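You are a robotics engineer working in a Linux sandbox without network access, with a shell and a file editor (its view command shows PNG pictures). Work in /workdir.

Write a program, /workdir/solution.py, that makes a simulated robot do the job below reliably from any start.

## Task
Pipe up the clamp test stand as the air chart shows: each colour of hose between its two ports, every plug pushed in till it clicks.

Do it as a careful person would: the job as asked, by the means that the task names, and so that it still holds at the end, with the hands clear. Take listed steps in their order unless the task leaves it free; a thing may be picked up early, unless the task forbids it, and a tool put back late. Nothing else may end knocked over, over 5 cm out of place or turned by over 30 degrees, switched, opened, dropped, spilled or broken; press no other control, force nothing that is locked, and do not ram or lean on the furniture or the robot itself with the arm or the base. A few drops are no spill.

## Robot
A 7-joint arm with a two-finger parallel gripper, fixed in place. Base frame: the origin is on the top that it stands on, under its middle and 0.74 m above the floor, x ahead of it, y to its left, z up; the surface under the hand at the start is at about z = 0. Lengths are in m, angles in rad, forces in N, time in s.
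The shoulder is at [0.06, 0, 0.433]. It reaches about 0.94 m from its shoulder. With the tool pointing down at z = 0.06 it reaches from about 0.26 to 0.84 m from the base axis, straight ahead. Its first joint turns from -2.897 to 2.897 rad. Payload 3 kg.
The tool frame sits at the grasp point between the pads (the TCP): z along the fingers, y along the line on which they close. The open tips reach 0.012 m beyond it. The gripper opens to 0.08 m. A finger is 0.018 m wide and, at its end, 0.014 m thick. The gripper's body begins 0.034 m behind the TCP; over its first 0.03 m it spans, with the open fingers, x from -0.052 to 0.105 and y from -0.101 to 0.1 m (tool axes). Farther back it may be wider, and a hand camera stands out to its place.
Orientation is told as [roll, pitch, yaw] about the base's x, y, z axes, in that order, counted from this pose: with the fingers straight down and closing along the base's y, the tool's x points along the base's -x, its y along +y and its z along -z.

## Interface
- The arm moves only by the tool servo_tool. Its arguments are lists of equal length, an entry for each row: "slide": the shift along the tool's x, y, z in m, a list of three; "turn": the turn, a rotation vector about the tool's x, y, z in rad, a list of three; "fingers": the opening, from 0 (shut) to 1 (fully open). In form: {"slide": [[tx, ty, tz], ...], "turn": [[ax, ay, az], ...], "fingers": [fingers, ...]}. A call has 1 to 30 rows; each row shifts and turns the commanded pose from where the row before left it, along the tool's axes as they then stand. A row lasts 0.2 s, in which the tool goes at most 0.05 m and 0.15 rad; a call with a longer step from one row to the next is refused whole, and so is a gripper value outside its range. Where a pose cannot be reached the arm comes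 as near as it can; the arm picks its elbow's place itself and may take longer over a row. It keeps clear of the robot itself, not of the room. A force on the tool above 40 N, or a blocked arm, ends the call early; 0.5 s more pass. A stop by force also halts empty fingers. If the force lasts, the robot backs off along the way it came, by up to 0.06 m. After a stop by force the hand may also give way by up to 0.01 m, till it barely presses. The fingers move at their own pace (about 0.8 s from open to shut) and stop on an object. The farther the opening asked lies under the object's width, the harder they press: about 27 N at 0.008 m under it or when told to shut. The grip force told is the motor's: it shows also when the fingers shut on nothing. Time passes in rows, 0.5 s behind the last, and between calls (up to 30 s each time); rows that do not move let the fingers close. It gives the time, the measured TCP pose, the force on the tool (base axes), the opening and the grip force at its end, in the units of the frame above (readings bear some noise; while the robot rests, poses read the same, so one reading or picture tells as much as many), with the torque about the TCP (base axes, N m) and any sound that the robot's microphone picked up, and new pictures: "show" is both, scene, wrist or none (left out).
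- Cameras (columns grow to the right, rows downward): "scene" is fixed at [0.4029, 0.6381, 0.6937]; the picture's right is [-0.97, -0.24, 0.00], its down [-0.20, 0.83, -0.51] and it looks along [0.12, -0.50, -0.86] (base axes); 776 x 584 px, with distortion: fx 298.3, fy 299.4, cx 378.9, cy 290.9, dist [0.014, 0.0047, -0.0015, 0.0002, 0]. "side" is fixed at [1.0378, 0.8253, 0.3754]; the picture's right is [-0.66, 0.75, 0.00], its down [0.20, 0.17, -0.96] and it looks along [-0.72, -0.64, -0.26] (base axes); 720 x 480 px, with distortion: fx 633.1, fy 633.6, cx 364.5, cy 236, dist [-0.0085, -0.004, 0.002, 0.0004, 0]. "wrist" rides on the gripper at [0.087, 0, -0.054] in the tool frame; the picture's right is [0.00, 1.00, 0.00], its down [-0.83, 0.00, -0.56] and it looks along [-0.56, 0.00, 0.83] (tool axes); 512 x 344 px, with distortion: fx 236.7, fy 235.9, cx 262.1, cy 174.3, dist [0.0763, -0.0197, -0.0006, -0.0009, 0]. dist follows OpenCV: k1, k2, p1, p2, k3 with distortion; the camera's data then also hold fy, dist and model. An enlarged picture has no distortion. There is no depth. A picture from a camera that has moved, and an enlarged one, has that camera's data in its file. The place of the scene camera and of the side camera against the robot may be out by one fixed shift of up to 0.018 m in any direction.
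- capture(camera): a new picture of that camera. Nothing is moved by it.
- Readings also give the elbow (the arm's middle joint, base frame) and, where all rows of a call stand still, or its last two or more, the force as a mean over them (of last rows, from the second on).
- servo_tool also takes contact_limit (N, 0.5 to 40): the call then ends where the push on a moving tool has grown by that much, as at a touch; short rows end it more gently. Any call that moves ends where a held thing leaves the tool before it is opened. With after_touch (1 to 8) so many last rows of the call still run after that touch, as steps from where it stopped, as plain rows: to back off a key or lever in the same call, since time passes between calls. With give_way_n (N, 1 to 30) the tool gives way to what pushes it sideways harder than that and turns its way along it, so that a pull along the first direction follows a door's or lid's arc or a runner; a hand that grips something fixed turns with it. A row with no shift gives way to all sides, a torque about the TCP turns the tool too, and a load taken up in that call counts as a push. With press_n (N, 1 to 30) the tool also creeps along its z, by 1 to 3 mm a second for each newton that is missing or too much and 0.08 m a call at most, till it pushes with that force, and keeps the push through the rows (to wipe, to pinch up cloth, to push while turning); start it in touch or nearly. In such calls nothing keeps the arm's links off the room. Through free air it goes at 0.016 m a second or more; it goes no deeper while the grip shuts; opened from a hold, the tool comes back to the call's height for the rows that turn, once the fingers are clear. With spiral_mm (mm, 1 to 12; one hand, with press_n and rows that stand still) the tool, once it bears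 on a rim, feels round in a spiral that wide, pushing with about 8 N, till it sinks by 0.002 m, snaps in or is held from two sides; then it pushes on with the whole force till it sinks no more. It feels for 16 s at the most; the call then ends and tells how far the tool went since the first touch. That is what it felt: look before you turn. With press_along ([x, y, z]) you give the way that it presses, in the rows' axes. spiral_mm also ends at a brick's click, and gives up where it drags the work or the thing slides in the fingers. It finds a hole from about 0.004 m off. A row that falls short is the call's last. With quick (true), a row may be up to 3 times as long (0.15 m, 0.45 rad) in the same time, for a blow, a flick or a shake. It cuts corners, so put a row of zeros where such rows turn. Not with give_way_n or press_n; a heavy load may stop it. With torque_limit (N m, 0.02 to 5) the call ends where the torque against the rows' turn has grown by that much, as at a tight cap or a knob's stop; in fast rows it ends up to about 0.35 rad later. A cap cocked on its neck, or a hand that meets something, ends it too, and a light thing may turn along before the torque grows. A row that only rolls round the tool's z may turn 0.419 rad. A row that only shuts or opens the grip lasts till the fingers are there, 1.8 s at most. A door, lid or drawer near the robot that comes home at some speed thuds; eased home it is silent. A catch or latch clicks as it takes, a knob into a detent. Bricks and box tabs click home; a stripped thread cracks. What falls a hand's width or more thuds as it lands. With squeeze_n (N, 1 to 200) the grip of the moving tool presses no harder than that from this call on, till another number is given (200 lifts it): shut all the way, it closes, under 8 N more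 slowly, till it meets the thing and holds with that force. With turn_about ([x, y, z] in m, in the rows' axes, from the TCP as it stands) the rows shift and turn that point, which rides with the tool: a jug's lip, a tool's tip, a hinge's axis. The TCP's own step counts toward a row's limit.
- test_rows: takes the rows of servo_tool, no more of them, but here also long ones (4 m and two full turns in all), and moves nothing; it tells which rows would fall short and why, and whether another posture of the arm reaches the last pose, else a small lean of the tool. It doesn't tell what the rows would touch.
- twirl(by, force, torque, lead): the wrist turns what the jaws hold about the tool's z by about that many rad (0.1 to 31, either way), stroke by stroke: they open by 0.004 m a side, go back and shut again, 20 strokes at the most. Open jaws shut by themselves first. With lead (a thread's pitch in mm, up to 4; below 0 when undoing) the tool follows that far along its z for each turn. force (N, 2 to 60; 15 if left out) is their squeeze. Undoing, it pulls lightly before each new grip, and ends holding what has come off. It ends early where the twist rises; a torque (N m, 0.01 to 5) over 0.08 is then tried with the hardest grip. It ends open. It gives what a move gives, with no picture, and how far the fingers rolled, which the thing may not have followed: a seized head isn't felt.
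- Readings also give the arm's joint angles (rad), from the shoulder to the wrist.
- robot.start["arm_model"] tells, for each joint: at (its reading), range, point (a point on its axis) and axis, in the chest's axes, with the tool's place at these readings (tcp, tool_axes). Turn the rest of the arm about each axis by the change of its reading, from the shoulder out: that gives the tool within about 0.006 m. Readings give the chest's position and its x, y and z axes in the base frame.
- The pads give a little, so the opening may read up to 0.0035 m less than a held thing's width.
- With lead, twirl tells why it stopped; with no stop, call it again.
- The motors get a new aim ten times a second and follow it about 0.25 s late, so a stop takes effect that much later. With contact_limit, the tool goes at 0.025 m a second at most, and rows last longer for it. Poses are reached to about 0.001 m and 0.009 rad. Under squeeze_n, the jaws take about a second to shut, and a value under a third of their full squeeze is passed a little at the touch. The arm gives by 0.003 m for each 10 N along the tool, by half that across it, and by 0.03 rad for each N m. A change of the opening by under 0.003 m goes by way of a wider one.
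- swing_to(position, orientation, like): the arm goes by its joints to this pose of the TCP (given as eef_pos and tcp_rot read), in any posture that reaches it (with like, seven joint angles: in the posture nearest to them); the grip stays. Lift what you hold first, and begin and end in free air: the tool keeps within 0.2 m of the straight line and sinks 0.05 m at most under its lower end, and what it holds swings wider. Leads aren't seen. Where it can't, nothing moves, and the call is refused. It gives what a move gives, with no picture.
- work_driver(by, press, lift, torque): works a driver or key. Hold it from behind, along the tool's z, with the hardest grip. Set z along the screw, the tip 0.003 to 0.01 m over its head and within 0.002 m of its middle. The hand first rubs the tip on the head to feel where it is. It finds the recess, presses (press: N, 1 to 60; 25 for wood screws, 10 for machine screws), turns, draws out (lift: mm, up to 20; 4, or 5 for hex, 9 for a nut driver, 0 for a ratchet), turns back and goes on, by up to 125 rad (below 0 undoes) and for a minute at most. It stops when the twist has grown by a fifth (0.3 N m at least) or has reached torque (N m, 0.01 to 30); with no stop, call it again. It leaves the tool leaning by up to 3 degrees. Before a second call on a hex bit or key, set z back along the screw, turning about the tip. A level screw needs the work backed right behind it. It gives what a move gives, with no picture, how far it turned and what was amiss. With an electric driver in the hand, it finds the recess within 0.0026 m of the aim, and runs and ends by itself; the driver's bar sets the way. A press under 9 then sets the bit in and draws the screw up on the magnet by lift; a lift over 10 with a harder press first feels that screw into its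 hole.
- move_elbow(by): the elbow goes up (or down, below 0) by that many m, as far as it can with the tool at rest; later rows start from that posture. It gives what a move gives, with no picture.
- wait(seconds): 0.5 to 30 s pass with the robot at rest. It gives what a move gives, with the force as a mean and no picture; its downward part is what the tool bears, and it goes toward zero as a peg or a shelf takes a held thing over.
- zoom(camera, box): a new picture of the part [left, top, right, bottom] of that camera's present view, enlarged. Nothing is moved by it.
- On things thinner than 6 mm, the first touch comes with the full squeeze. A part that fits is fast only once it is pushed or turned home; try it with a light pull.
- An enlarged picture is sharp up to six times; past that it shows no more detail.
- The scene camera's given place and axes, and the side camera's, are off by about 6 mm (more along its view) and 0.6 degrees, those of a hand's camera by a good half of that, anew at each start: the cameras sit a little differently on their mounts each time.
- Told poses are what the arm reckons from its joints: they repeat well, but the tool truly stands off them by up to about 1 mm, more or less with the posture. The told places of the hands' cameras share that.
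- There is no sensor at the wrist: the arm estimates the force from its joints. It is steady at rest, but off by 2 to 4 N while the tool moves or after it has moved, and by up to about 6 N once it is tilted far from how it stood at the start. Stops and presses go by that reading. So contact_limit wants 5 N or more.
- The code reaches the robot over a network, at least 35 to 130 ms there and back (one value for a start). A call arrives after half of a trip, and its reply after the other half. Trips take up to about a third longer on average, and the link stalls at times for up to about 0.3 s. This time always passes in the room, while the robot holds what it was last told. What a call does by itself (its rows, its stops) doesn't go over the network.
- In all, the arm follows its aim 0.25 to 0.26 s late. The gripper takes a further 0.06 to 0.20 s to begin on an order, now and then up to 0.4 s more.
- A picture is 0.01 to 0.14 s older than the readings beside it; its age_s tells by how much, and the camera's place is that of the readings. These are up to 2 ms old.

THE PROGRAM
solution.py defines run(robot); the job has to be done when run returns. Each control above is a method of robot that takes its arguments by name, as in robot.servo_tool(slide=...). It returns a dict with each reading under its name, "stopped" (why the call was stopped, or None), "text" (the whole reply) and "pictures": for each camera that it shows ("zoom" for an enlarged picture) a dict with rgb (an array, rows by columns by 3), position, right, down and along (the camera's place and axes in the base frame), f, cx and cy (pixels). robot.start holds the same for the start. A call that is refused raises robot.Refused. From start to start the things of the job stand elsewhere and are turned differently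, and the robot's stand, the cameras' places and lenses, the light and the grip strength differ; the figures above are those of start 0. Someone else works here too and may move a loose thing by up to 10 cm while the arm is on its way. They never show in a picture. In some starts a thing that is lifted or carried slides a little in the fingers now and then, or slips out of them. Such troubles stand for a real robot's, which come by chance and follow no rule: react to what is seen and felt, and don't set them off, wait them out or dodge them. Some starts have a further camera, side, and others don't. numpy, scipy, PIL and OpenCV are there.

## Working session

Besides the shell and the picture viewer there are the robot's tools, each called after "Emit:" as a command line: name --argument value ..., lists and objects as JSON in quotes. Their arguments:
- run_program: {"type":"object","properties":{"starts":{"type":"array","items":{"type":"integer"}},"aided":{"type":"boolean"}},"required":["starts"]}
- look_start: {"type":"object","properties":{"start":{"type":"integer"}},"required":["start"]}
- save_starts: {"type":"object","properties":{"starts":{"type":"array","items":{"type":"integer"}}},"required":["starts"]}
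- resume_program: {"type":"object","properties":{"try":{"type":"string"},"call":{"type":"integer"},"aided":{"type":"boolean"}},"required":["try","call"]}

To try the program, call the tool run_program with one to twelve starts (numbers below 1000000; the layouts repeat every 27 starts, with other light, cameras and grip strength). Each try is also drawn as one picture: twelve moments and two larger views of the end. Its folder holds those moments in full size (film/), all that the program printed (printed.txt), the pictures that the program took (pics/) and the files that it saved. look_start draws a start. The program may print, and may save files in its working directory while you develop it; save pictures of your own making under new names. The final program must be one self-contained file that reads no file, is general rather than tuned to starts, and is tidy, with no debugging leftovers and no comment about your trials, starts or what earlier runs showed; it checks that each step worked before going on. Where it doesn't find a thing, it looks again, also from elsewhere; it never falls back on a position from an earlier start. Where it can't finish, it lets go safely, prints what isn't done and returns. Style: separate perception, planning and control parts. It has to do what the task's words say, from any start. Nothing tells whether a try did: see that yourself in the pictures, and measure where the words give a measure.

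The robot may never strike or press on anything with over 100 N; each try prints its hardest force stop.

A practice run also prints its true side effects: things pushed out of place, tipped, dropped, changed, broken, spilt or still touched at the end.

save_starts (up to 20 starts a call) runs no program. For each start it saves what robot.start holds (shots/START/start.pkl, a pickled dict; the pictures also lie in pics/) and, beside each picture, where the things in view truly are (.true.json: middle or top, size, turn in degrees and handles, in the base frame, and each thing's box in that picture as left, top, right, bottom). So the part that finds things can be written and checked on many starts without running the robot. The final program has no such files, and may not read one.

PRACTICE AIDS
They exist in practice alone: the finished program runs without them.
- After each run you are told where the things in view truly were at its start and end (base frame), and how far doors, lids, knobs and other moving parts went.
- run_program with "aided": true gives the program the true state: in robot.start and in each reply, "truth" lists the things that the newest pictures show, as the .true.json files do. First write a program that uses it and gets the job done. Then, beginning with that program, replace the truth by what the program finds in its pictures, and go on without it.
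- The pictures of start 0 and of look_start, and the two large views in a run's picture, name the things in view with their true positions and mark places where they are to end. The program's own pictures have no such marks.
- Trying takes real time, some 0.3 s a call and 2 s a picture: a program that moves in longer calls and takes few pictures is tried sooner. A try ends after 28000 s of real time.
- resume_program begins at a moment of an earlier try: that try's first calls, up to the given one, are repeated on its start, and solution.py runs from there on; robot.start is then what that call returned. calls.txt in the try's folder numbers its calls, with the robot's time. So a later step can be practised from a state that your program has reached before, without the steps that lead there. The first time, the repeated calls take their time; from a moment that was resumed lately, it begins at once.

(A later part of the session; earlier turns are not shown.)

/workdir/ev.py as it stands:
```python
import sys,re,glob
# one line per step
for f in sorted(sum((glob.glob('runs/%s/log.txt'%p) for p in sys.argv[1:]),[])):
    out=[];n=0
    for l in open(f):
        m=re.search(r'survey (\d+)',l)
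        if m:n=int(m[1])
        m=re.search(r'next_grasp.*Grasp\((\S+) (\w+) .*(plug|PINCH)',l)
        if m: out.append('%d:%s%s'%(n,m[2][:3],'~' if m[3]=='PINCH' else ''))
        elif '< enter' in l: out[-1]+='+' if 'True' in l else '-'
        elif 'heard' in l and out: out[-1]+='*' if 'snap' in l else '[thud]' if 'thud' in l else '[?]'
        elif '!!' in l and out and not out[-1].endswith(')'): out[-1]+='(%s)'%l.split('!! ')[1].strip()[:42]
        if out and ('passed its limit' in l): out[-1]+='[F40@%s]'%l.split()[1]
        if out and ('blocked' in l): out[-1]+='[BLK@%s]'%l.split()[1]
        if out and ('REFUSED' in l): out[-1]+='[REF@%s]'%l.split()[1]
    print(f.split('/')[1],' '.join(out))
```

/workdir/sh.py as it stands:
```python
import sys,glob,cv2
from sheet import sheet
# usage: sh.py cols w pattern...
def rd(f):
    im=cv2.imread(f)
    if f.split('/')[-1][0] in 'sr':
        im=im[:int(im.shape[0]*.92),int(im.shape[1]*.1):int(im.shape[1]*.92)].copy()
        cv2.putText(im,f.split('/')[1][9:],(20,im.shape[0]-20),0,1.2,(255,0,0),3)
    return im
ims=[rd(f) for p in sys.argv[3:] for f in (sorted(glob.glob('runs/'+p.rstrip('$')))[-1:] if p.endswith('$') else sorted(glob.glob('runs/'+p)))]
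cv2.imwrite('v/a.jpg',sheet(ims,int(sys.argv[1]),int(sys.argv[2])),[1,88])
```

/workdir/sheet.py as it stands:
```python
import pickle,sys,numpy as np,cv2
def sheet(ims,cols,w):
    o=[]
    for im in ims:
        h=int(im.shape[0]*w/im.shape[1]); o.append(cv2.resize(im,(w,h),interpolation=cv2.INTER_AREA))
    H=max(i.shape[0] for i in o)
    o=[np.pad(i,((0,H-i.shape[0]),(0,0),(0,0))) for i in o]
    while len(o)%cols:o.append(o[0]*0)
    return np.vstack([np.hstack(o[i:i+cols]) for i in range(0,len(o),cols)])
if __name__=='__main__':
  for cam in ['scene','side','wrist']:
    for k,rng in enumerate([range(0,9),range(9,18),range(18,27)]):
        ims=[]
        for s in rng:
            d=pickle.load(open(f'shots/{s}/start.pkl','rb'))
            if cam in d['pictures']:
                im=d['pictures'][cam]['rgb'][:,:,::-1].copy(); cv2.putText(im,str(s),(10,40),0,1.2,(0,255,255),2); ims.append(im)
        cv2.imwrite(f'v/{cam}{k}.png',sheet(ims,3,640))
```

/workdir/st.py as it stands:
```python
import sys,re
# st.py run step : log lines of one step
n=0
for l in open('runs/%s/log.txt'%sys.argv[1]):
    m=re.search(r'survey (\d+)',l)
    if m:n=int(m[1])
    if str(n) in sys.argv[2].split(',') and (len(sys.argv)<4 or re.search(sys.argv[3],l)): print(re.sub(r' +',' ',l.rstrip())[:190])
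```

Emit:
run_program --starts '[39,13,14,15,16,17,18,20,21,22,23,24]'

```text
start 39: the program ran to its end; ended at 1146 s after 801 calls; force stops 0; side effects: none; picture: runs/021_start39/film.png
truly, at the start (base frame, m): green air hose middle [0.308, 0.409, 0.004]; green air plug middle [0.527, 0.43, 0.007], turned -84.0 degrees; green air plug middle [0.089, 0.382, 0.007], turned -83.0 degrees; black air hose middle [0.418, 0.342, 0.004]; black air plug middle [0.634, 0.386, 0.007], turned -78.0 degrees; black air plug middle [0.204, 0.29, 0.007], turned -75.0 degrees; red air hose middle [0.334, 0.306, 0.004]; red air plug middle [0.554, 0.318, 0.007], turned -87.0 degrees; red air plug middle [0.113, 0.3, 0.007], turned -88.0 degrees; yellow air hose middle [0.589, 0.283, 0.004]; yellow air plug middle [0.809, 0.268, 0.007], turned -94.0 degrees; yellow air plug middle [0.368, 0.292, 0.007], turned -93.0 degrees; blue air hose middle [0.33, 0.252, 0.004]; blue air plug middle [0.551, 0.255, 0.007], turned -90.0 degrees; blue air plug middle [0.109, 0.255, 0.007], turned -90.0 degrees; air chart middle [0.476, -0.068, 0.133], turned 179.0 degrees
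truly, at the end (base frame, m): green air hose middle [0.295, 0.151, 0.086]; green air plug middle [0.277, 0.116, 0.08], turned -66.0 degrees; green air plug middle [0.388, 0.177, 0.068], turned -17.0 degrees; black air hose middle [0.578, 0.128, 0.091]; black air plug middle [0.662, 0.091, 0.08], turned 33.0 degrees; black air plug middle [0.43, 0.177, 0.068], turned 137.0 degrees; red air hose middle [0.564, 0.115, 0.135]; red air plug middle [0.642, 0.183, 0.069], turned -20.0 degrees; red air plug middle [0.514, 0.177, 0.068], turned -156.0 degrees; yellow air hose middle [0.264, 0.128, 0.085]; yellow air plug middle [0.188, 0.116, 0.08], turned -89.0 degrees; yellow air plug middle [0.346, 0.177, 0.068], turned 80.0 degrees; blue air hose middle [0.473, 0.156, 0.128]; blue air plug middle [0.573, 0.091, 0.08], turned -38.0 degrees; blue air plug middle [0.472, 0.177, 0.068], turned 141.0 degrees
All ten plugs have clicked in.

start 13: the simulator could not run this start; take another

start 14: the program ran to its end; ended at 1317 s after 907 calls; force stops 0; side effects: none; picture: runs/021_start14/film.png
truly, at the start (base frame, m): green air hose middle [0.339, 0.374, 0.004]; green air plug middle [0.559, 0.374, 0.007], turned -92.0 degrees; green air plug middle [0.119, 0.358, 0.007], turned -87.0 degrees; black air hose middle [0.473, 0.375, 0.004]; black air plug middle [0.691, 0.404, 0.007], turned -87.0 degrees; black air plug middle [0.256, 0.338, 0.007], turned -82.0 degrees; red air hose middle [0.339, 0.31, 0.004]; red air plug middle [0.559, 0.308, 0.007], turned -91.0 degrees; red air plug middle [0.119, 0.319, 0.007], turned -92.0 degrees; yellow air hose middle [0.548, 0.274, 0.004]; yellow air plug middle [0.767, 0.252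, 0.007], turned -95.0 degrees; yellow air plug middle [0.328, 0.291, 0.007], turned -95.0 degrees; blue air hose middle [0.322, 0.263, 0.004]; blue air plug middle [0.542, 0.259, 0.007], turned -92.0 degrees; blue air plug middle [0.101, 0.273, 0.007], turned -92.0 degrees
truly, at the end (base frame, m): green air hose middle [0.289, 0.139, 0.078]; green air plug middle [0.388, 0.177, 0.068], turned 90.0 degrees; green air plug middle [0.277, 0.116, 0.08], turned 175.0 degrees; black air hose middle [0.587, 0.15, 0.089]; black air plug middle [0.662, 0.091, 0.08], turned 34.0 degrees; black air plug middle [0.43, 0.177, 0.068], turned -164.0 degrees; red air hose middle [0.542, 0.119, 0.108]; red air plug middle [0.642, 0.183, 0.068], turned -21.0 degrees; red air plug middle [0.514, 0.177, 0.068], turned -97.0 degrees; yellow air hose middle [0.242, 0.162, 0.077]; yellow air plug middle [0.346, 0.177, 0.068], turned 18.0 degrees; yellow air plug middle [0.188, 0.116, 0.08], turned 150.0 degrees; blue air hose middle [0.48, 0.075, 0.123]; blue air plug middle [0.573, 0.091, 0.08], turned -91.0 degrees; blue air plug middle [0.472, 0.177, 0.068], turned -89.0 degrees
All ten plugs have clicked in.

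start 15: the program ran to its end; ended at 1284 s after 880 calls; force stops 1, the hardest at 40 N; side effects: none; picture: runs/021_start15/film.png
truly, at the start (base frame, m): green air hose middle [0.495, 0.368, 0.004]; green air plug middle [0.715, 0.364, 0.007], turned -90.0 degrees; green air plug middle [0.274, 0.365, 0.007], turned -90.0 degrees; black air hose middle [0.587, 0.306, 0.004]; black air plug middle [0.808, 0.302, 0.007], turned -90.0 degrees; black air plug middle [0.367, 0.303, 0.007], turned -90.0 degrees; red air hose middle [0.417, 0.256, 0.004]; red air plug middle [0.635, 0.275, 0.007], turned -75.0 degrees; red air plug middle [0.196, 0.253, 0.007], turned -88.0 degrees; yellow air hose middle [0.496, 0.254, 0.005]; yellow air plug middle [0.716, 0.255, 0.007], turned -93.0 degrees; yellow air plug middle [0.277, 0.24, 0.007], turned -88.0 degrees; blue air hose middle [0.404, 0.205, 0.004]; blue air plug middle [0.625, 0.211, 0.007], turned -89.0 degrees; blue air plug middle [0.184, 0.204, 0.007], turned -89.0 degrees
truly, at the end (base frame, m): green air hose middle [0.33, 0.074, 0.096]; green air plug middle [0.438, 0.127, 0.068], turned 32.0 degrees; green air plug middle [0.327, 0.066, 0.08], turned 178.0 degrees; black air hose middle [0.626, 0.092, 0.082]; black air plug middle [0.48, 0.127, 0.068], turned 16.0 degrees; black air plug middle [0.712, 0.041, 0.08], turned -87.0 degrees; red air hose middle [0.643, 0.157, 0.08]; red air plug middle [0.564, 0.127, 0.068], turned -159.0 degrees; red air plug middle [0.692, 0.133, 0.068], turned -164.0 degrees; yellow air hose middle [0.313, 0.091, 0.094]; yellow air plug middle [0.238, 0.066, 0.08], turned -59.0 degrees; yellow air plug middle [0.396, 0.127, 0.068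], turned 171.0 degrees; blue air hose middle [0.525, 0.106, 0.097]; blue air plug middle [0.522, 0.127, 0.068], turned -6.0 degrees; blue air plug middle [0.623, 0.041, 0.08], turned 25.0 degrees
With the blue hose: the plug did not go into clamp CLOSE.
All ten plugs have clicked in.

start 16: the program ran to its end; ended at 1072 s after 771 calls; force stops 0; side effects: none; picture: runs/021_start16/film.png
truly, at the start (base frame, m): green air hose middle [0.396, 0.376, 0.004]; green air plug middle [0.617, 0.375, 0.007], turned -90.0 degrees; green air plug middle [0.176, 0.37, 0.007], turned -89.0 degrees; black air hose middle [0.604, 0.305, 0.004]; black air plug middle [0.825, 0.318, 0.007], turned -86.0 degrees; black air plug middle [0.385, 0.287, 0.007], turned -86.0 degrees; red air hose middle [0.512, 0.25, 0.004]; red air plug middle [0.733, 0.249, 0.007], turned -91.0 degrees; red air plug middle [0.292, 0.259, 0.007], turned -91.0 degrees; yellow air hose middle [0.592, 0.263, 0.004]; yellow air plug middle [0.812, 0.274, 0.007], turned -86.0 degrees; yellow air plug middle [0.373, 0.243, 0.007], turned -82.0 degrees; blue air hose middle [0.405, 0.218, 0.004]; blue air plug middle [0.625, 0.214, 0.007], turned -92.0 degrees; blue air plug middle [0.184, 0.228, 0.007], turned -92.0 degrees
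truly, at the end (base frame, m): green air hose middle [0.334, 0.085, 0.092]; green air plug middle [0.327, 0.066, 0.08], turned -67.0 degrees; green air plug middle [0.438, 0.127, 0.068], turned -28.0 degrees; black air hose middle [0.614, 0.056, 0.088]; black air plug middle [0.48, 0.127, 0.068], turned 130.0 degrees; black air plug middle [0.712, 0.041, 0.08], turned -177.0 degrees; red air hose middle [0.671, 0.126, 0.083]; red air plug middle [0.564, 0.127, 0.068], turned -160.0 degrees; red air plug middle [0.692, 0.133, 0.068], turned -126.0 degrees; yellow air hose middle [0.305, 0.066, 0.083]; yellow air plug middle [0.238, 0.066, 0.08], turned -84.0 degrees; yellow air plug middle [0.396, 0.127, 0.068], turned 77.0 degrees; blue air hose middle [0.525, 0.032, 0.131]; blue air plug middle [0.522, 0.127, 0.068], turned 80.0 degrees; blue air plug middle [0.623, 0.041, 0.08], turned 87.0 degrees
With the black hose: the plug did not go into clamp OPEN.
All ten plugs have clicked in.

start 17: the program ran to its end; ended at 1045 s after 731 calls; force stops 0; side effects: none; picture: runs/021_start17/film.png
truly, at the start (base frame, m): green air hose middle [0.461, 0.286, 0.004]; green air plug middle [0.68, 0.263, 0.007], turned -96.0 degrees; green air plug middle [0.241, 0.303, 0.007], turned -95.0 degrees; black air hose middle [0.488, 0.362, 0.004]; black air plug middle [0.707, 0.337, 0.007], turned -96.0 degrees; black air plug middle [0.268, 0.38, 0.007], turned -95.0 degrees; red air hose middle [0.301, 0.253, 0.004]; red air plug middle [0.522, 0.263, 0.007], turned -88.0 degrees; red air plug middle [0.081, 0.25, 0.007], turned -89.0 degrees; yellow air hose middle [0.645, 0.211, 0.004]; yellow air plug middle [0.863, 0.178, 0.007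], turned -97.0 degrees; yellow air plug middle [0.427, 0.239, 0.007], turned -97.0 degrees; blue air hose middle [0.467, 0.22, 0.004]; blue air plug middle [0.686, 0.226, 0.007], turned -79.0 degrees; blue air plug middle [0.247, 0.237, 0.007], turned -94.0 degrees; air chart middle [0.411, -0.105, 0.133], turned 180.0 degrees
truly, at the end (base frame, m): green air hose middle [0.33, 0.076, 0.094]; green air plug middle [0.327, 0.066, 0.08], turned -90.0 degrees; green air plug middle [0.438, 0.127, 0.068], turned -21.0 degrees; black air hose middle [0.635, 0.098, 0.09]; black air plug middle [0.712, 0.041, 0.08], turned 31.0 degrees; black air plug middle [0.48, 0.127, 0.068], turned -163.0 degrees; red air hose middle [0.677, 0.13, 0.084]; red air plug middle [0.692, 0.133, 0.068], turned 91.0 degrees; red air plug middle [0.564, 0.127, 0.068], turned 21.0 degrees; yellow air hose middle [0.278, 0.096, 0.078]; yellow air plug middle [0.396, 0.127, 0.068], turned 47.0 degrees; yellow air plug middle [0.238, 0.066, 0.08], turned 151.0 degrees; blue air hose middle [0.566, 0.035, 0.075]; blue air plug middle [0.522, 0.127, 0.068], turned 115.0 degrees; blue air plug middle [0.623, 0.041, 0.08], turned 167.0 degrees
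All ten plugs have clicked in.

start 18: the program ran to its end; ended at 1024 s after 731 calls; force stops 0; side effects: none; picture: runs/021_start18/film.png
truly, at the start (base frame, m): green air hose middle [0.363, 0.365, 0.004]; green air plug middle [0.584, 0.374, 0.007], turned -87.0 degrees; green air plug middle [0.143, 0.35, 0.007], turned -87.0 degrees; black air hose middle [0.556, 0.277, 0.004]; black air plug middle [0.775, 0.271, 0.007], turned -94.0 degrees; black air plug middle [0.341, 0.241, 0.007], turned -73.0 degrees; red air hose middle [0.436, 0.312, 0.004]; red air plug middle [0.655, 0.338, 0.007], turned -83.0 degrees; red air plug middle [0.217, 0.288, 0.007], turned -85.0 degrees; yellow air hose middle [0.589, 0.228, 0.004]; yellow air plug middle [0.809, 0.221, 0.007], turned -91.0 degrees; yellow air plug middle [0.368, 0.228, 0.007], turned -88.0 degrees; blue air hose middle [0.405, 0.255, 0.004]; blue air plug middle [0.625, 0.27, 0.007], turned -87.0 degrees; blue air plug middle [0.184, 0.247, 0.007], turned -87.0 degrees; air chart middle [0.541, -0.161, 0.133], turned -180.0 degrees
truly, at the end (base frame, m): green air hose middle [0.331, 0.079, 0.088]; green air plug middle [0.327, 0.066, 0.08], turned -61.0 degrees; green air plug middle [0.438, 0.127, 0.068], turned -28.0 degrees; black air hose middle [0.632, 0.09, 0.09]; black air plug middle [0.712, 0.041, 0.08], turned 33.0 degrees; black air plug middle [0.48, 0.127, 0.068], turned 143.0 degrees; red air hose middle [0.658, 0.117, 0.083]; red air plug middle [0.564, 0.127, 0.068], turned -156.0 degrees; red air plug middle [0.692, 0.133, 0.068], turned -156.0 degrees; yellow air hose middle [0.271, 0.099, 0.075]; yellow air plug middle [0.396, 0.127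, 0.068], turned 40.0 degrees; yellow air plug middle [0.238, 0.066, 0.08], turned 151.0 degrees; blue air hose middle [0.575, 0.035, 0.076]; blue air plug middle [0.522, 0.127, 0.068], turned 140.0 degrees; blue air plug middle [0.623, 0.041, 0.08], turned 169.0 degrees
All ten plugs have clicked in.

start 20: the program ran to its end; ended at 1075 s after 777 calls; force stops 0; side effects: none; picture: runs/021_start20/film.png
truly, at the start (base frame, m): green air hose middle [0.314, 0.379, 0.004]; green air plug middle [0.534, 0.392, 0.007], turned -88.0 degrees; green air plug middle [0.094, 0.36, 0.007], turned -85.0 degrees; black air hose middle [0.476, 0.403, 0.004]; black air plug middle [0.696, 0.383, 0.007], turned -95.0 degrees; black air plug middle [0.256, 0.417, 0.007], turned -94.0 degrees; red air hose middle [0.417, 0.326, 0.004]; red air plug middle [0.638, 0.322, 0.007], turned -90.0 degrees; red air plug middle [0.197, 0.336, 0.007], turned -92.0 degrees; yellow air hose middle [0.496, 0.307, 0.004]; yellow air plug middle [0.717, 0.316, 0.007], turned -86.0 degrees; yellow air plug middle [0.276, 0.292, 0.007], turned -87.0 degrees; blue air hose middle [0.304, 0.259, 0.004]; blue air plug middle [0.524, 0.256, 0.007], turned -91.0 degrees; blue air plug middle [0.083, 0.267, 0.007], turned -92.0 degrees; air chart middle [0.469, -0.105, 0.133], turned -178.0 degrees
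truly, at the end (base frame, m): green air hose middle [0.306, 0.158, 0.117]; green air plug middle [0.277, 0.116, 0.082], turned -35.0 degrees; green air plug middle [0.388, 0.177, 0.068], turned 28.0 degrees; black air hose middle [0.587, 0.15, 0.09]; black air plug middle [0.662, 0.091, 0.08], turned 33.0 degrees; black air plug middle [0.43, 0.177, 0.068], turned -157.0 degrees; red air hose middle [0.556, 0.118, 0.135]; red air plug middle [0.514, 0.177, 0.068], turned 24.0 degrees; red air plug middle [0.642, 0.183, 0.068], turned 99.0 degrees; yellow air hose middle [0.282, 0.133, 0.092]; yellow air plug middle [0.188, 0.116, 0.08], turned -89.0 degrees; yellow air plug middle [0.346, 0.177, 0.068], turned 21.0 degrees; blue air hose middle [0.466, 0.097, 0.141]; blue air plug middle [0.573, 0.091, 0.08], turned -35.0 degrees; blue air plug middle [0.472, 0.177, 0.068], turned 143.0 degrees
With the blue hose: the plug is not properly in the fingers.
All ten plugs have clicked in.

start 21: the program ran to its end; ended at 1623 s after 1186 calls; force stops 0; side effects: none; picture: runs/021_start21/film.png
truly, at the start (base frame, m): green air hose middle [0.378, 0.326, 0.004]; green air plug middle [0.599, 0.337, 0.007], turned -87.0 degrees; green air plug middle [0.158, 0.311, 0.007], turned -87.0 degrees; black air hose middle [0.572, 0.33, 0.004]; black air plug middle [0.786, 0.277, 0.007], turned -103.0 degrees; black air plug middle [0.357, 0.377, 0.007], turned -103.0 degrees; red air hose middle [0.362, 0.261, 0.004]; red air plug middle [0.582, 0.252, 0.007], turned -94.0 degrees; red air plug middle [0.141, 0.27, 0.007], turned -92.0 degrees; yellow air hose middle [0.612, 0.23, 0.005]; yellow air plug middle [0.831, 0.202, 0.007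], turned -96.0 degrees; yellow air plug middle [0.4, 0.282, 0.007], turned -115.0 degrees; blue air hose middle [0.426, 0.244, 0.004]; blue air plug middle [0.644, 0.274, 0.007], turned -84.0 degrees; blue air plug middle [0.207, 0.22, 0.007], turned -84.0 degrees
truly, at the end (base frame, m): green air hose middle [0.331, 0.073, 0.091]; green air plug middle [0.438, 0.127, 0.068], turned 64.0 degrees; green air plug middle [0.327, 0.066, 0.081], turned -178.0 degrees; black air hose middle [0.63, 0.109, 0.075]; black air plug middle [0.48, 0.127, 0.069], turned -11.0 degrees; black air plug middle [0.712, 0.041, 0.08], turned -76.0 degrees; red air hose middle [0.679, 0.13, 0.085]; red air plug middle [0.692, 0.133, 0.069], turned 86.0 degrees; red air plug middle [0.564, 0.127, 0.068], turned 23.0 degrees; yellow air hose middle [0.274, 0.106, 0.077]; yellow air plug middle [0.396, 0.127, 0.068], turned 25.0 degrees; yellow air plug middle [0.238, 0.066, 0.08], turned 144.0 degrees; blue air hose middle [0.611, 0.088, 0.09]; blue air plug middle [0.522, 0.127, 0.068], turned 149.0 degrees; blue air plug middle [0.623, 0.041, 0.08], turned -123.0 degrees
With the black hose: the plug is not properly in the fingers.
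With the black hose: the plug is not properly in the fingers.
With the blue hose: the plug has turned too far in the fingers.
With the blue hose: the plug is not where it was seen.
With the blue hose: the plug is not where it was seen.
With the blue hose: the plug has turned too far in the fingers.
With the blue hose: the plug did not go into valve GRIP.
All ten plugs have clicked in.

start 22: the program ran to its end; ended at 1288 s after 897 calls; force stops 0; side effects: none; picture: runs/021_start22/film.png
truly, at the start (base frame, m): green air hose middle [0.265, 0.392, 0.004]; green air plug middle [0.486, 0.397, 0.007], turned -88.0 degrees; green air plug middle [0.045, 0.381, 0.007], turned -88.0 degrees; black air hose middle [0.603, 0.354, 0.004]; black air plug middle [0.824, 0.357, 0.007], turned -89.0 degrees; black air plug middle [0.383, 0.344, 0.007], turned -88.0 degrees; red air hose middle [0.364, 0.332, 0.004]; red air plug middle [0.585, 0.326, 0.007], turned -92.0 degrees; red air plug middle [0.144, 0.344, 0.007], turned -93.0 degrees; yellow air hose middle [0.48, 0.287, 0.004]; yellow air plug middle [0.7, 0.274, 0.007], turned -93.0 degrees; yellow air plug middle [0.259, 0.294, 0.007], turned -92.0 degrees; blue air hose middle [0.318, 0.265, 0.004]; blue air plug middle [0.538, 0.259, 0.007], turned -92.0 degrees; blue air plug middle [0.098, 0.277, 0.007], turned -93.0 degrees
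truly, at the end (base frame, m): green air hose middle [0.297, 0.152, 0.088]; green air plug middle [0.277, 0.116, 0.08], turned -56.0 degrees; green air plug middle [0.388, 0.177, 0.068], turned 2.0 degrees; black air hose middle [0.587, 0.14, 0.096]; black air plug middle [0.662, 0.091, 0.08], turned 1.0 degrees; black air plug middle [0.43, 0.177, 0.068], turned -163.0 degrees; red air hose middle [0.553, 0.117, 0.094]; red air plug middle [0.642, 0.183, 0.068], turned 9.0 degrees; red air plug middle [0.514, 0.177, 0.068], turned -96.0 degrees; yellow air hose middle [0.234, 0.151, 0.085]; yellow air plug middle [0.346, 0.177, 0.068], turned 21.0 degrees; yellow air plug middle [0.188, 0.116, 0.08], turned 152.0 degrees; blue air hose middle [0.466, 0.102, 0.14]; blue air plug middle [0.573, 0.091, 0.08], turned -33.0 degrees; blue air plug middle [0.472, 0.177, 0.068], turned 79.0 degrees
With the red hose: the plug has turned too far in the fingers.
All ten plugs have clicked in.

start 23: the program ran to its end; ended at 1262 s after 871 calls; force stops 0; side effects: none; picture: runs/021_start23/film.png
truly, at the start (base frame, m): green air hose middle [0.44, 0.338, 0.004]; green air plug middle [0.66, 0.323, 0.007], turned -93.0 degrees; green air plug middle [0.22, 0.347, 0.007], turned -94.0 degrees; black air hose middle [0.512, 0.366, 0.004]; black air plug middle [0.733, 0.374, 0.007], turned -88.0 degrees; black air plug middle [0.292, 0.354, 0.007], turned -88.0 degrees; red air hose middle [0.312, 0.305, 0.004]; red air plug middle [0.532, 0.305, 0.007], turned -90.0 degrees; red air plug middle [0.091, 0.311, 0.007], turned -91.0 degrees; yellow air hose middle [0.402, 0.276, 0.004]; yellow air plug middle [0.622, 0.269, 0.007],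 turned -91.0 degrees; yellow air plug middle [0.182, 0.277, 0.007], turned -91.0 degrees; blue air hose middle [0.33, 0.252, 0.004]; blue air plug middle [0.551, 0.255, 0.007], turned -90.0 degrees; blue air plug middle [0.109, 0.255, 0.007], turned -90.0 degrees
truly, at the end (base frame, m): green air hose middle [0.303, 0.139, 0.128]; green air plug middle [0.388, 0.177, 0.068], turned 32.0 degrees; green air plug middle [0.277, 0.116, 0.08], turned 146.0 degrees; black air hose middle [0.584, 0.149, 0.085]; black air plug middle [0.662, 0.091, 0.08], turned 33.0 degrees; black air plug middle [0.43, 0.177, 0.069], turned -160.0 degrees; red air hose middle [0.577, 0.11, 0.122]; red air plug middle [0.642, 0.183, 0.068], turned 12.0 degrees; red air plug middle [0.514, 0.177, 0.068], turned -156.0 degrees; yellow air hose middle [0.297, 0.129, 0.092]; yellow air plug middle [0.188, 0.116, 0.08], turned -77.0 degrees; yellow air plug middle [0.346, 0.177, 0.068], turned 80.0 degrees; blue air hose middle [0.482, 0.077, 0.128]; blue air plug middle [0.573, 0.091, 0.08], turned 19.0 degrees; blue air plug middle [0.472, 0.177, 0.068], turned 140.0 degrees
With the yellow hose: there is no room to take the plug.
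All ten plugs have clicked in.

start 24: the simulator could not run this start; take another
```

```bash
cd /workdir; cp -r src src_v5; python ev.py '021_start*'; python sh.py 3 640 $(for s in 39 14 15 16 17 18 20 21 22 23; do echo "021_start$s/r*.jpg\$"; done); grep -h -B7 -A3 "passed its" runs/021_start*/log.txt | cut -c1-220 | tr -s ' '; ls runs/021_start13 runs/021_start24 2>&1 | tail -5
```

```text
021_start13 1:bla+* 2:bla+* 3:yel-+* 4:yel~
021_start14 1:bla+* 2:bla+* 3:blu~ 4:blu+* 5:blu~ 6:blu+* 7:red~ 8:red+* 9:red+* 10:yel~ 11:yel+* 12:yel~ 13:yel~ 14:yel+* 15:gre+* 16:gre~ 17:gre+*
021_start15 1:bla+* 2:bla~ 3:bla+* 4:blu-----(plug_in the plug did not go into clamp CLO) 5:blu--+* 6:blu~[F40@c379] 7:blu+* 8:red+* 9:red~ 10:red+* 11:yel+* 12:yel~ 13:yel+* 14:gre+* 15:gre+*
021_start16 1:bla-+--+(plug_in the plug did not go into clamp OPE) 2:bla+-+* 3:bla--+* 4:blu+* 5:blu+* 6:yel+* 7:yel+* 8:red-+* 9:red+* 10:gre+* 11:gre+*
021_start17 1:bla+* 2:bla+* 3:blu+* 4:blu+* 5:red+* 6:red+* 7:yel~ 8:yel+* 9:yel~ 10:yel+* 11:gre+* 12:gre+*
021_start18 1:bla+* 2:bla+* 3:blu+* 4:blu+* 5:red+* 6:red+* 7:yel~ 8:yel+* 9:yel~ 10:yel+* 11:gre+* 12:gre+*
021_start20 1:bla+* 2:bla+* 3:yel+* 4:yel+* 5:gre++* 6:gre~ 7:gre+* 8:blu~ 9:blu+* 10:blu(take_plug the plug is not properly in the ) 11:blu+* 12:red+* 13:red+*
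021_start21 1:bla+* 2:bla(take_plug the plug is not properly in the ) 3:bla(sight the plug is not properly in the fing) 4:bla+* 5:blu+(plug_in the plug has turned too far in the) 6:blu(take_plug the plug is not where it was see) 7:blu(take_plug the plug is not where it was see) 8:blu~ 9:yel+* 10:yel~ 11:yel+* 12:blu++(plug_in the plug has turned too far in the) 13:gre+* 14:gre+* 15:blu+* 16:blu~ 17:blu+-+-+(plug_in the plug did not go into valve GRI) 18:blu+* 19:red~ 20:red+* 21:red+*
021_start22 1:bla+* 2:bla~ 3:bla+* 4:yel+* 5:yel+* 6:gre+* 7:gre~ 8:gre-+* 9:blu~ 10:blu+* 11:blu+* 12:red(plug_in the plug has turned too far in the) 13:red~ 14:red+* 15:red~ 16:red+*
021_start23 1:bla+* 2:bla+* 3:yel+* 4:yel(take_plug there is no room to take the plu) 5:yel~ 6:yel+* 7:gre+* 8:gre~ 9:gre+* 10:blu~ 11:blu+* 12:blu+* 13:red~ 14:red+* 15:red~ 16:red+*
021_start24 1:bla+* 2:bla+* 3:yel+* 4:yel+* 5:gre
021_start39 1:bla+* 2:bla+* 3:yel~ 4:yel+* 5:yel~ 6:yel+* 7:gre+* 8:gre~ 9:gre+* 10:blu~ 11:blu+* 12:blu+* 13:red+* 14:red+*
 474.5 c374 survey 6 yellow 280 {'red', 'blue'} [0.718 0.255 0.007] h-3 t0 [0.277 0.24 0.007] h-177 t0
 474.5 c374 < next_grasp . -> Grasp(5.8 blue Pose([0.6355 0.2308 0.0133] h306 l0.0) PINCH tail 0.16)
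 474.5 c374 > take_hose
 483.4 c375 servo [0.4812, 0.3688, 0.4228] h270 l40 F [0.6, 0.3, 0.0] w 0.0185 
 485.8 c376 swing [0.6362, 0.2313, 0.2394] h298 l0 F [0.5, -1.2, 1.1] w 0.0185 
 487.5 c377 swing [0.6356, 0.2313, 0.0538] h306 l-0 F [1.6, 0.0, -0.4] w 0.0185 
 491.7 c378 servo [0.6358, 0.2308, 0.0133] h306 l0 F [-0.1, -0.1, 2.8] w 0.0182 
 492.8 c379 servo [0.6355, 0.2307, 0.0132] h306 l0 F [2.1, 0.5, 0.4] w 0.0129 STOP stopped in row 1: the force on the tool passed its limit at 40 N (the readings are from after the stop); the c
 492.8 c379 > draw_out
 492.8 c379 < find_landing blue [0.6241 0.0411 0.1025] 0.310 [0.4811 0.1271 0. ] -> Grasp(2.1 blue Pose([0.5092 0.3098 0.016 ] h113 l45.0) plug tail 0.00)
 499.0 c380 servo [0.6354, 0.2313, 0.0935] h306 l0 F [1.5, 0.3, -0.4] w 0.0028 
s04.jpg
s04.pkl
s05.jpg
s05.pkl
solution.py
```

View /workdir/v/a.jpg

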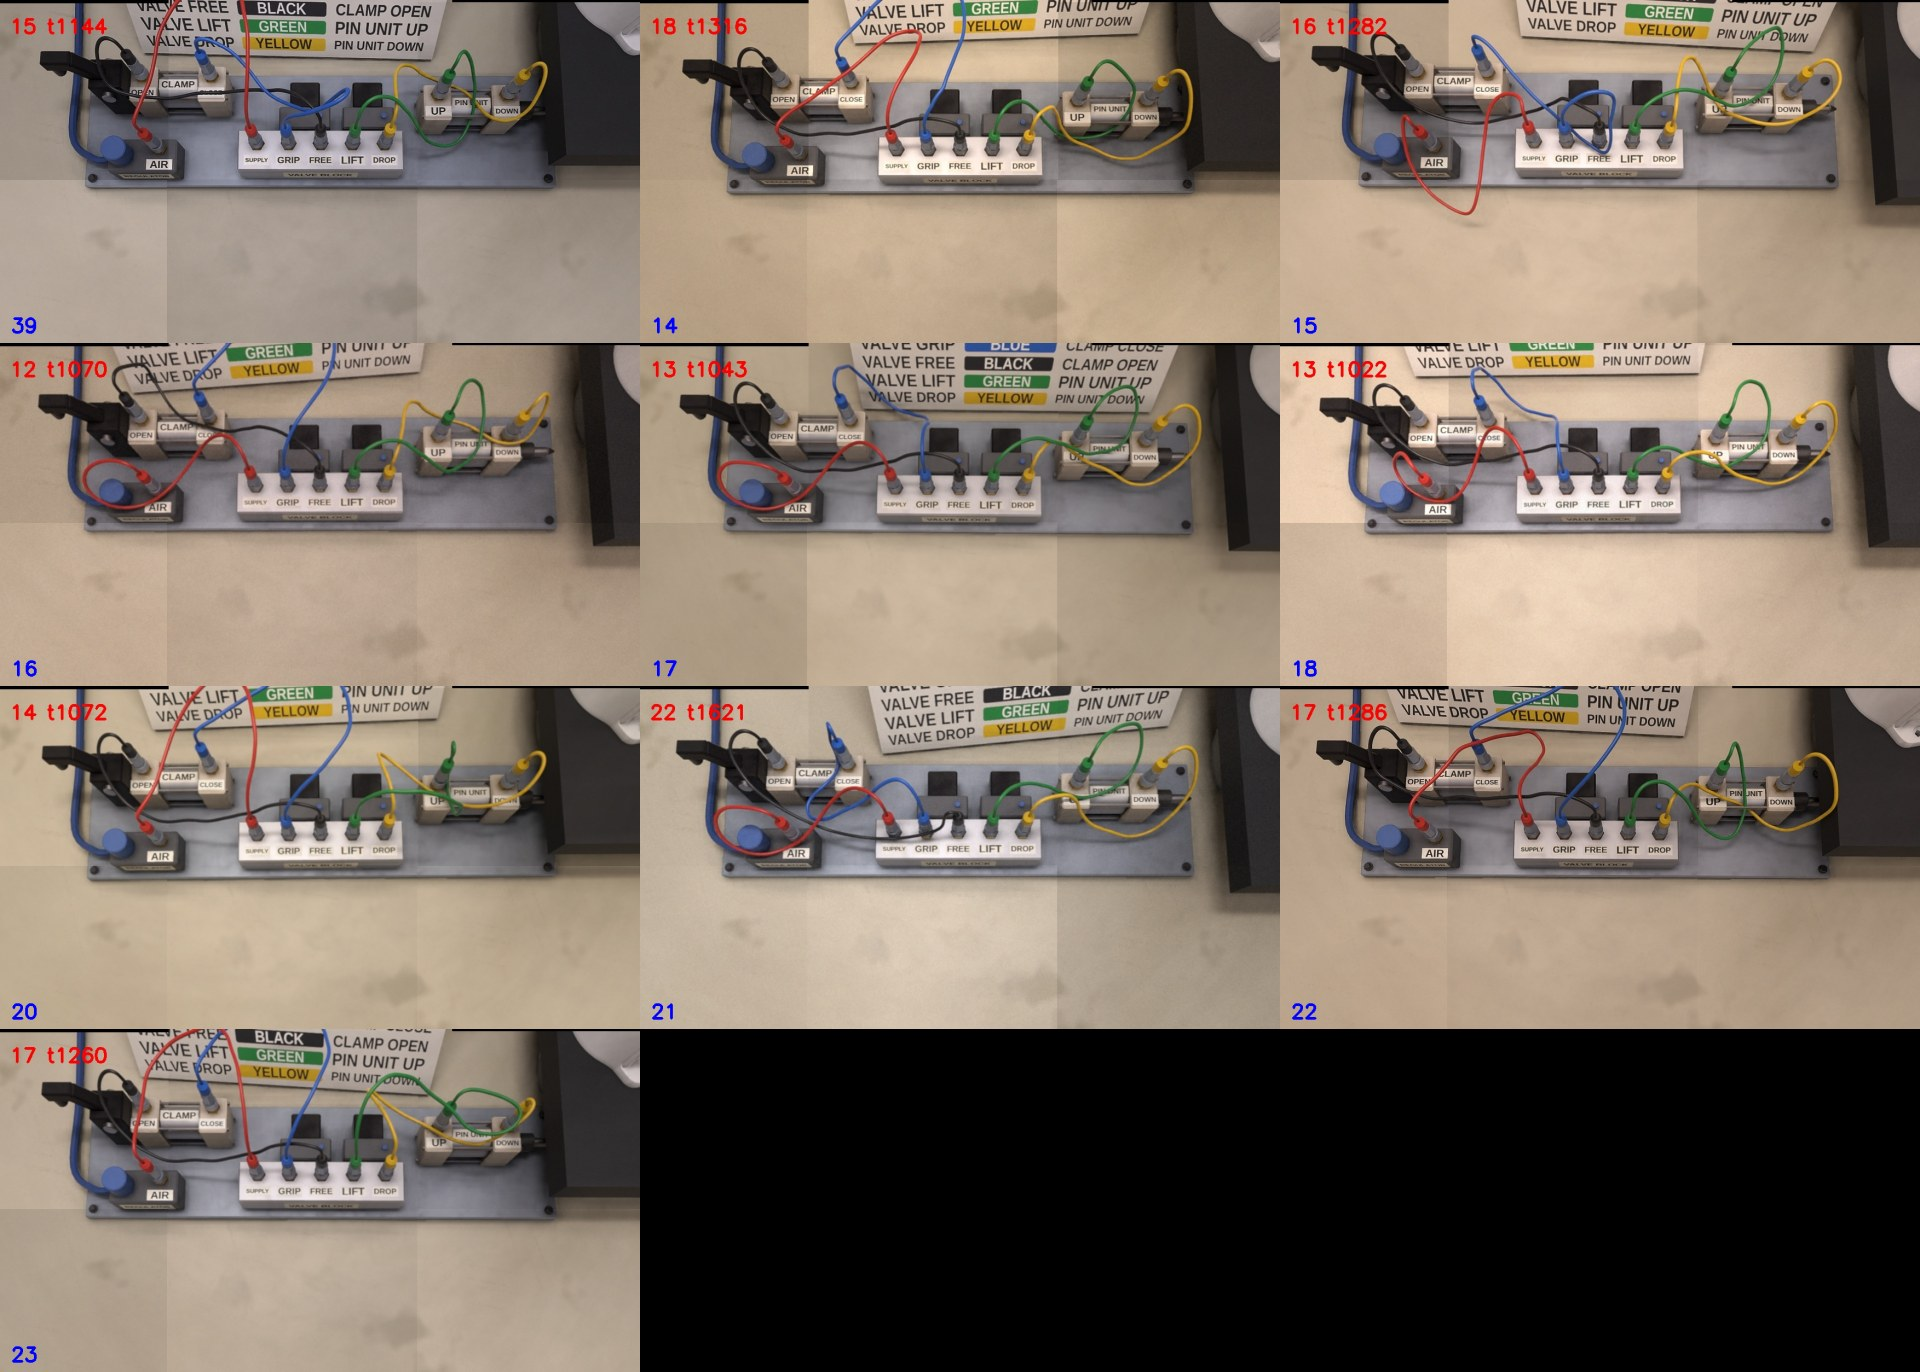

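```bash
cd /workdir && for s in 13 24; do echo == $s; tail -7 runs/021_start$s/log.txt | cut -c1-200 | tr -s ' '; ls -la --time-style=full-iso runs/021_start$s/log.txt runs/021_start$s/solution.py; ls runs/021_start$s | grep -v '^[fsr][0-9]'; cat runs/021_start$s/printed.txt; done; python st.py 021_start20 5 | tail -42
```

```text
== 13
 320.2 c268 servo [0.3476, 0.3349, 0.0305] h257 l0 F [0.2, 0.0, -0.8] w 0.0022 
 320.2 c268 > let_go
 321.6 c269 servo [0.3476, 0.3349, 0.0305] h256 l0 F [0.1, 0.1, -0.6] w 0.022 
 325.0 c270 servo [0.3462, 0.3343, 0.3004] h256 l0 F [-1.0, -0.6, -1.0] w 0.022 
 326.6 c271 servo [0.3472, 0.3346, 0.3006] h256 l0 F [-1.1, -0.5, -0.8] w 0.0796 
 328.4 c272 swing [0.3595, 0.2671, 0.4376] h270 l22 F [-1.9, -0.1, -1.3] w 0.0796 
 329.1 c273 servo [0.3595, 0.2672, 0.4374] h270 l22 F [-1.8, 0.0, -1.3] w 0.0796 
-rw-r--r-- 1 agent agent 21449 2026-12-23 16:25:36.893715537 +0000 runs/021_start13/log.txt
-rw-r--r-- 1 agent agent 91663 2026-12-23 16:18:32.835373821 +0000 runs/021_start13/solution.py
log.txt
pics
printed.txt
solution.py
== 24
 337.8 c300 > take_plug
 342.9 c301 servo [0.4796, 0.3688, 0.4227] h270 l40 F [1.1, 1.2, 1.1] w 0.0498 
 344.8 c302 swing [0.4901, 0.3406, 0.3307] h291 l32 F [2.0, 0.8, -0.5] w 0.0498 
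 347.2 c303 swing [0.5002, 0.3135, 0.2393] h351 l46 F [0.5, -0.2, 0.3] w 0.0498 
 348.8 c304 swing [0.5006, 0.3136, 0.056] h366 l45 F [-0.3, 0.2, 1.4] w 0.0498 
 349.6 c305 servo [0.5007, 0.3134, 0.0561] h366 l45 F [-0.4, 0.4, 1.1] w 0.0498 
 349.6 c306 fit 25 plug_edges q0.81 Part([0.5091 0.3135 0.0068] [0.996 0.082 0.028]) moved [ 0.7133 -0.7775 -0.2202] tool [-28.7 0.8 40.9] ang 46.6 1.3
-rw-r--r-- 1 agent agent 23044 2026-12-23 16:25:53.240303054 +0000 runs/021_start24/log.txt
-rw-r--r-- 1 agent agent 91663 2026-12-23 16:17:41.368483092 +0000 runs/021_start24/solution.py
log.txt
pics
printed.txt
solution.py
 399.0 c325 servo [0.1498, 0.4112, 0.3959] h154 l-0 F [-0.6, 0.1, -1.2] w 0.0146
 402.1 c326 servo [0.1709, 0.3337, 0.3455] h154 l-0 F [-0.3, -0.1, 1.2] w 0.0146
 403.6 c327 swing [0.2524, 0.2803, 0.3] h154 l0 F [-0.9, 2.5, -0.5] w 0.0146
 409.1 c328 swing [0.2531, 0.281, 0.2998] h350 l0 F [-0.1, 0.8, -2.4] w 0.0146
 411.6 c329 swing [0.2825, 0.123, 0.1999] h406 l-45 F [-1.7, 2.3, -1.1] w 0.013
 413.0 c330 swing [0.2829, 0.1236, 0.1116] h416 l-45 F [-2.2, 1.5, -0.4] w 0.013
 413.9 c331 servo [0.2827, 0.1236, 0.1117] h416 l-45 F [-1.9, 1.5, -0.5] w 0.013
 413.9 c332 fit 28 plug_edges q0.40 Part([0.2782 0.1153 0.1047] [ 0.015 -0.011 -1. ]) moved [ 0.5773 -0.4905 0.6984] tool [-1.6 1.2 11.5] ang 44.7 1.1
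 413.9 c332 fit 29 plug_edges q0.63 Part([0.2795 0.1173 0.1039] [ 0.042 0.041 -0.998]) moved [ 1.9158 1.5529 -0.0857] tool [ 0.7 1.2 10.4] ang 48.1 0.7
 413.9 c332 fit 30 port_edges q0.47 Part([0.2777 0.1159 0.0702] [-0. -0. 1.]) moved [ 0.1389 0.1629 -0.3203] tool [23. 0.5 35.8] ang -135.2 0.0
 413.9 c332 < sight pin unit UP 416.000 -> Pose([0.2808 0.1226 0.0871] h416 l-48.1)
 416.1 c333 servo [0.2809, 0.1227, 0.1035] h416 l-48 F [-1.9, 1.9, -0.6] w 0.013
 418.5 c334 servo [0.2818, 0.1232, 0.0955] h416 l-48 F [0.4, 1.3, 4.9] w 0.013
 418.5 c334 < enter . -> True
 420.5 c335 servo [0.2819, 0.1232, 0.0899] h416 l-48 F [-0.5, 1.0, 16.0] w 0.0129
 421.6 c336 servo [0.2818, 0.1234, 0.0894] h416 l-48 F [0.6, 2.5, 22.3] w 0.0129
 423.2 c337 servo [0.2818, 0.1234, 0.0899] h416 l-49 F [0.9, 1.7, 0.1] w 0.0129
 425.1 c338 servo [0.2805, 0.1226, 0.1112] h416 l-48 F [-0.8, 1.5, -1.5] w 0.0129
 426.1 c339 servo [0.2805, 0.1226, 0.1111] h416 l-48 F [-0.6, 1.3, -1.4] w 0.0129
 426.1 c340 fit 31 plug_edges q0.55 Part([0.2769 0.1164 0.1037] [-0.002 0.004 -1. ]) moved [-0.7961 0.4859 0.0472] tool [ 0.7 0.2 10.4] ang 48.2 -0.2
 426.1 c340 fit 32 plug_edges q0.55 Part([0.277 0.1164 0.1037] [ 0.007 0.01 -1. ]) moved [-0.717 0.5048 0.0551] tool [ 0.7 0.3 10.3] ang 48.8 0.0
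 426.1 c340 fit 33 port_edges q0.48 Part([0.2777 0.1159 0.0704] [-0. -0. 1.]) moved [ 0.1416 0.1767 -0.0904] tool [25.5 1.2 32.6] ang -131.9 0.0
 426.1 c340 < sight pin unit UP 416.000 -> Pose([0.2816 0.1221 0.0873] h416 l-48.2)
 428.1 c341 servo [0.2825, 0.1237, 0.1043] h416 l-48 F [-1.6, 2.1, -1.2] w 0.0129
 430.1 c342 servo [0.2823, 0.1235, 0.0953] h416 l-48 F [-2.7, 1.2, 3.9] w 0.0129
 430.1 c342 < enter . -> True
 432.0 c343 servo [0.2823, 0.1236, 0.0896] h416 l-49 F [-3.6, -0.2, 14.2] w 0.0129
 433.1 c344 servo [0.2822, 0.1234, 0.0887] h416 l-49 F [-3.6, -1.1, 18.6] w 0.0129
 434.3 c345 servo [0.2823, 0.1234, 0.0881] h416 l-49 F [-4.2, -2.4, 22.1] w 0.0129 heard: snap
 435.8 c346 servo [0.2824, 0.1234, 0.089] h416 l-49 F [1.3, 1.8, -2.9] w 0.0129
 435.8 c346 > let_go
 437.2 c347 servo [0.2821, 0.1231, 0.089] h416 l-49 F [-1.0, 1.3, -0.4] w 0.0218
 438.7 c348 servo [0.2947, 0.142, 0.1086] h416 l-49 F [-1.5, 1.2, -0.6] w 0.0218
 442.2 c349 servo [0.3153, 0.1731, 0.1417] h416 l-49 F [-1.8, 2.0, -1.4] w 0.0218
 444.6 c350 servo [0.3157, 0.1728, 0.3014] h416 l-49 F [-1.4, 0.6, -1.7] w 0.0218
 446.3 c351 servo [0.3158, 0.1728, 0.3009] h416 l-49 F [-0.5, 0.7, -1.9] w 0.0799
 450.8 c352 swing [0.3604, 0.267, 0.4372] h270 l22 F [0.2, 0.1, -1.1] w 0.0799
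 451.7 c353 servo [0.3604, 0.2672, 0.4372] h270 l22 F [0.3, 0.6, -0.8] w 0.0799
 455.8 c360 swing [0.5414, 0.2672, 0.4373] h270 l22 F [0.4, 0.3, -1.5] w 0.0799
 456.8 c361 servo [0.5411, 0.2674, 0.4374] h270 l22 F [0.4, 0.1, -1.0] w 0.0799
 460.8 c368 swing [0.4299, 0.419, 0.4224] h270 l40 F [1.1, 0.5, -1.1] w 0.0799
 461.7 c369 servo [0.43, 0.4189, 0.4223] h270 l40 F [0.7, 0.8, -0.7] w 0.0799
```

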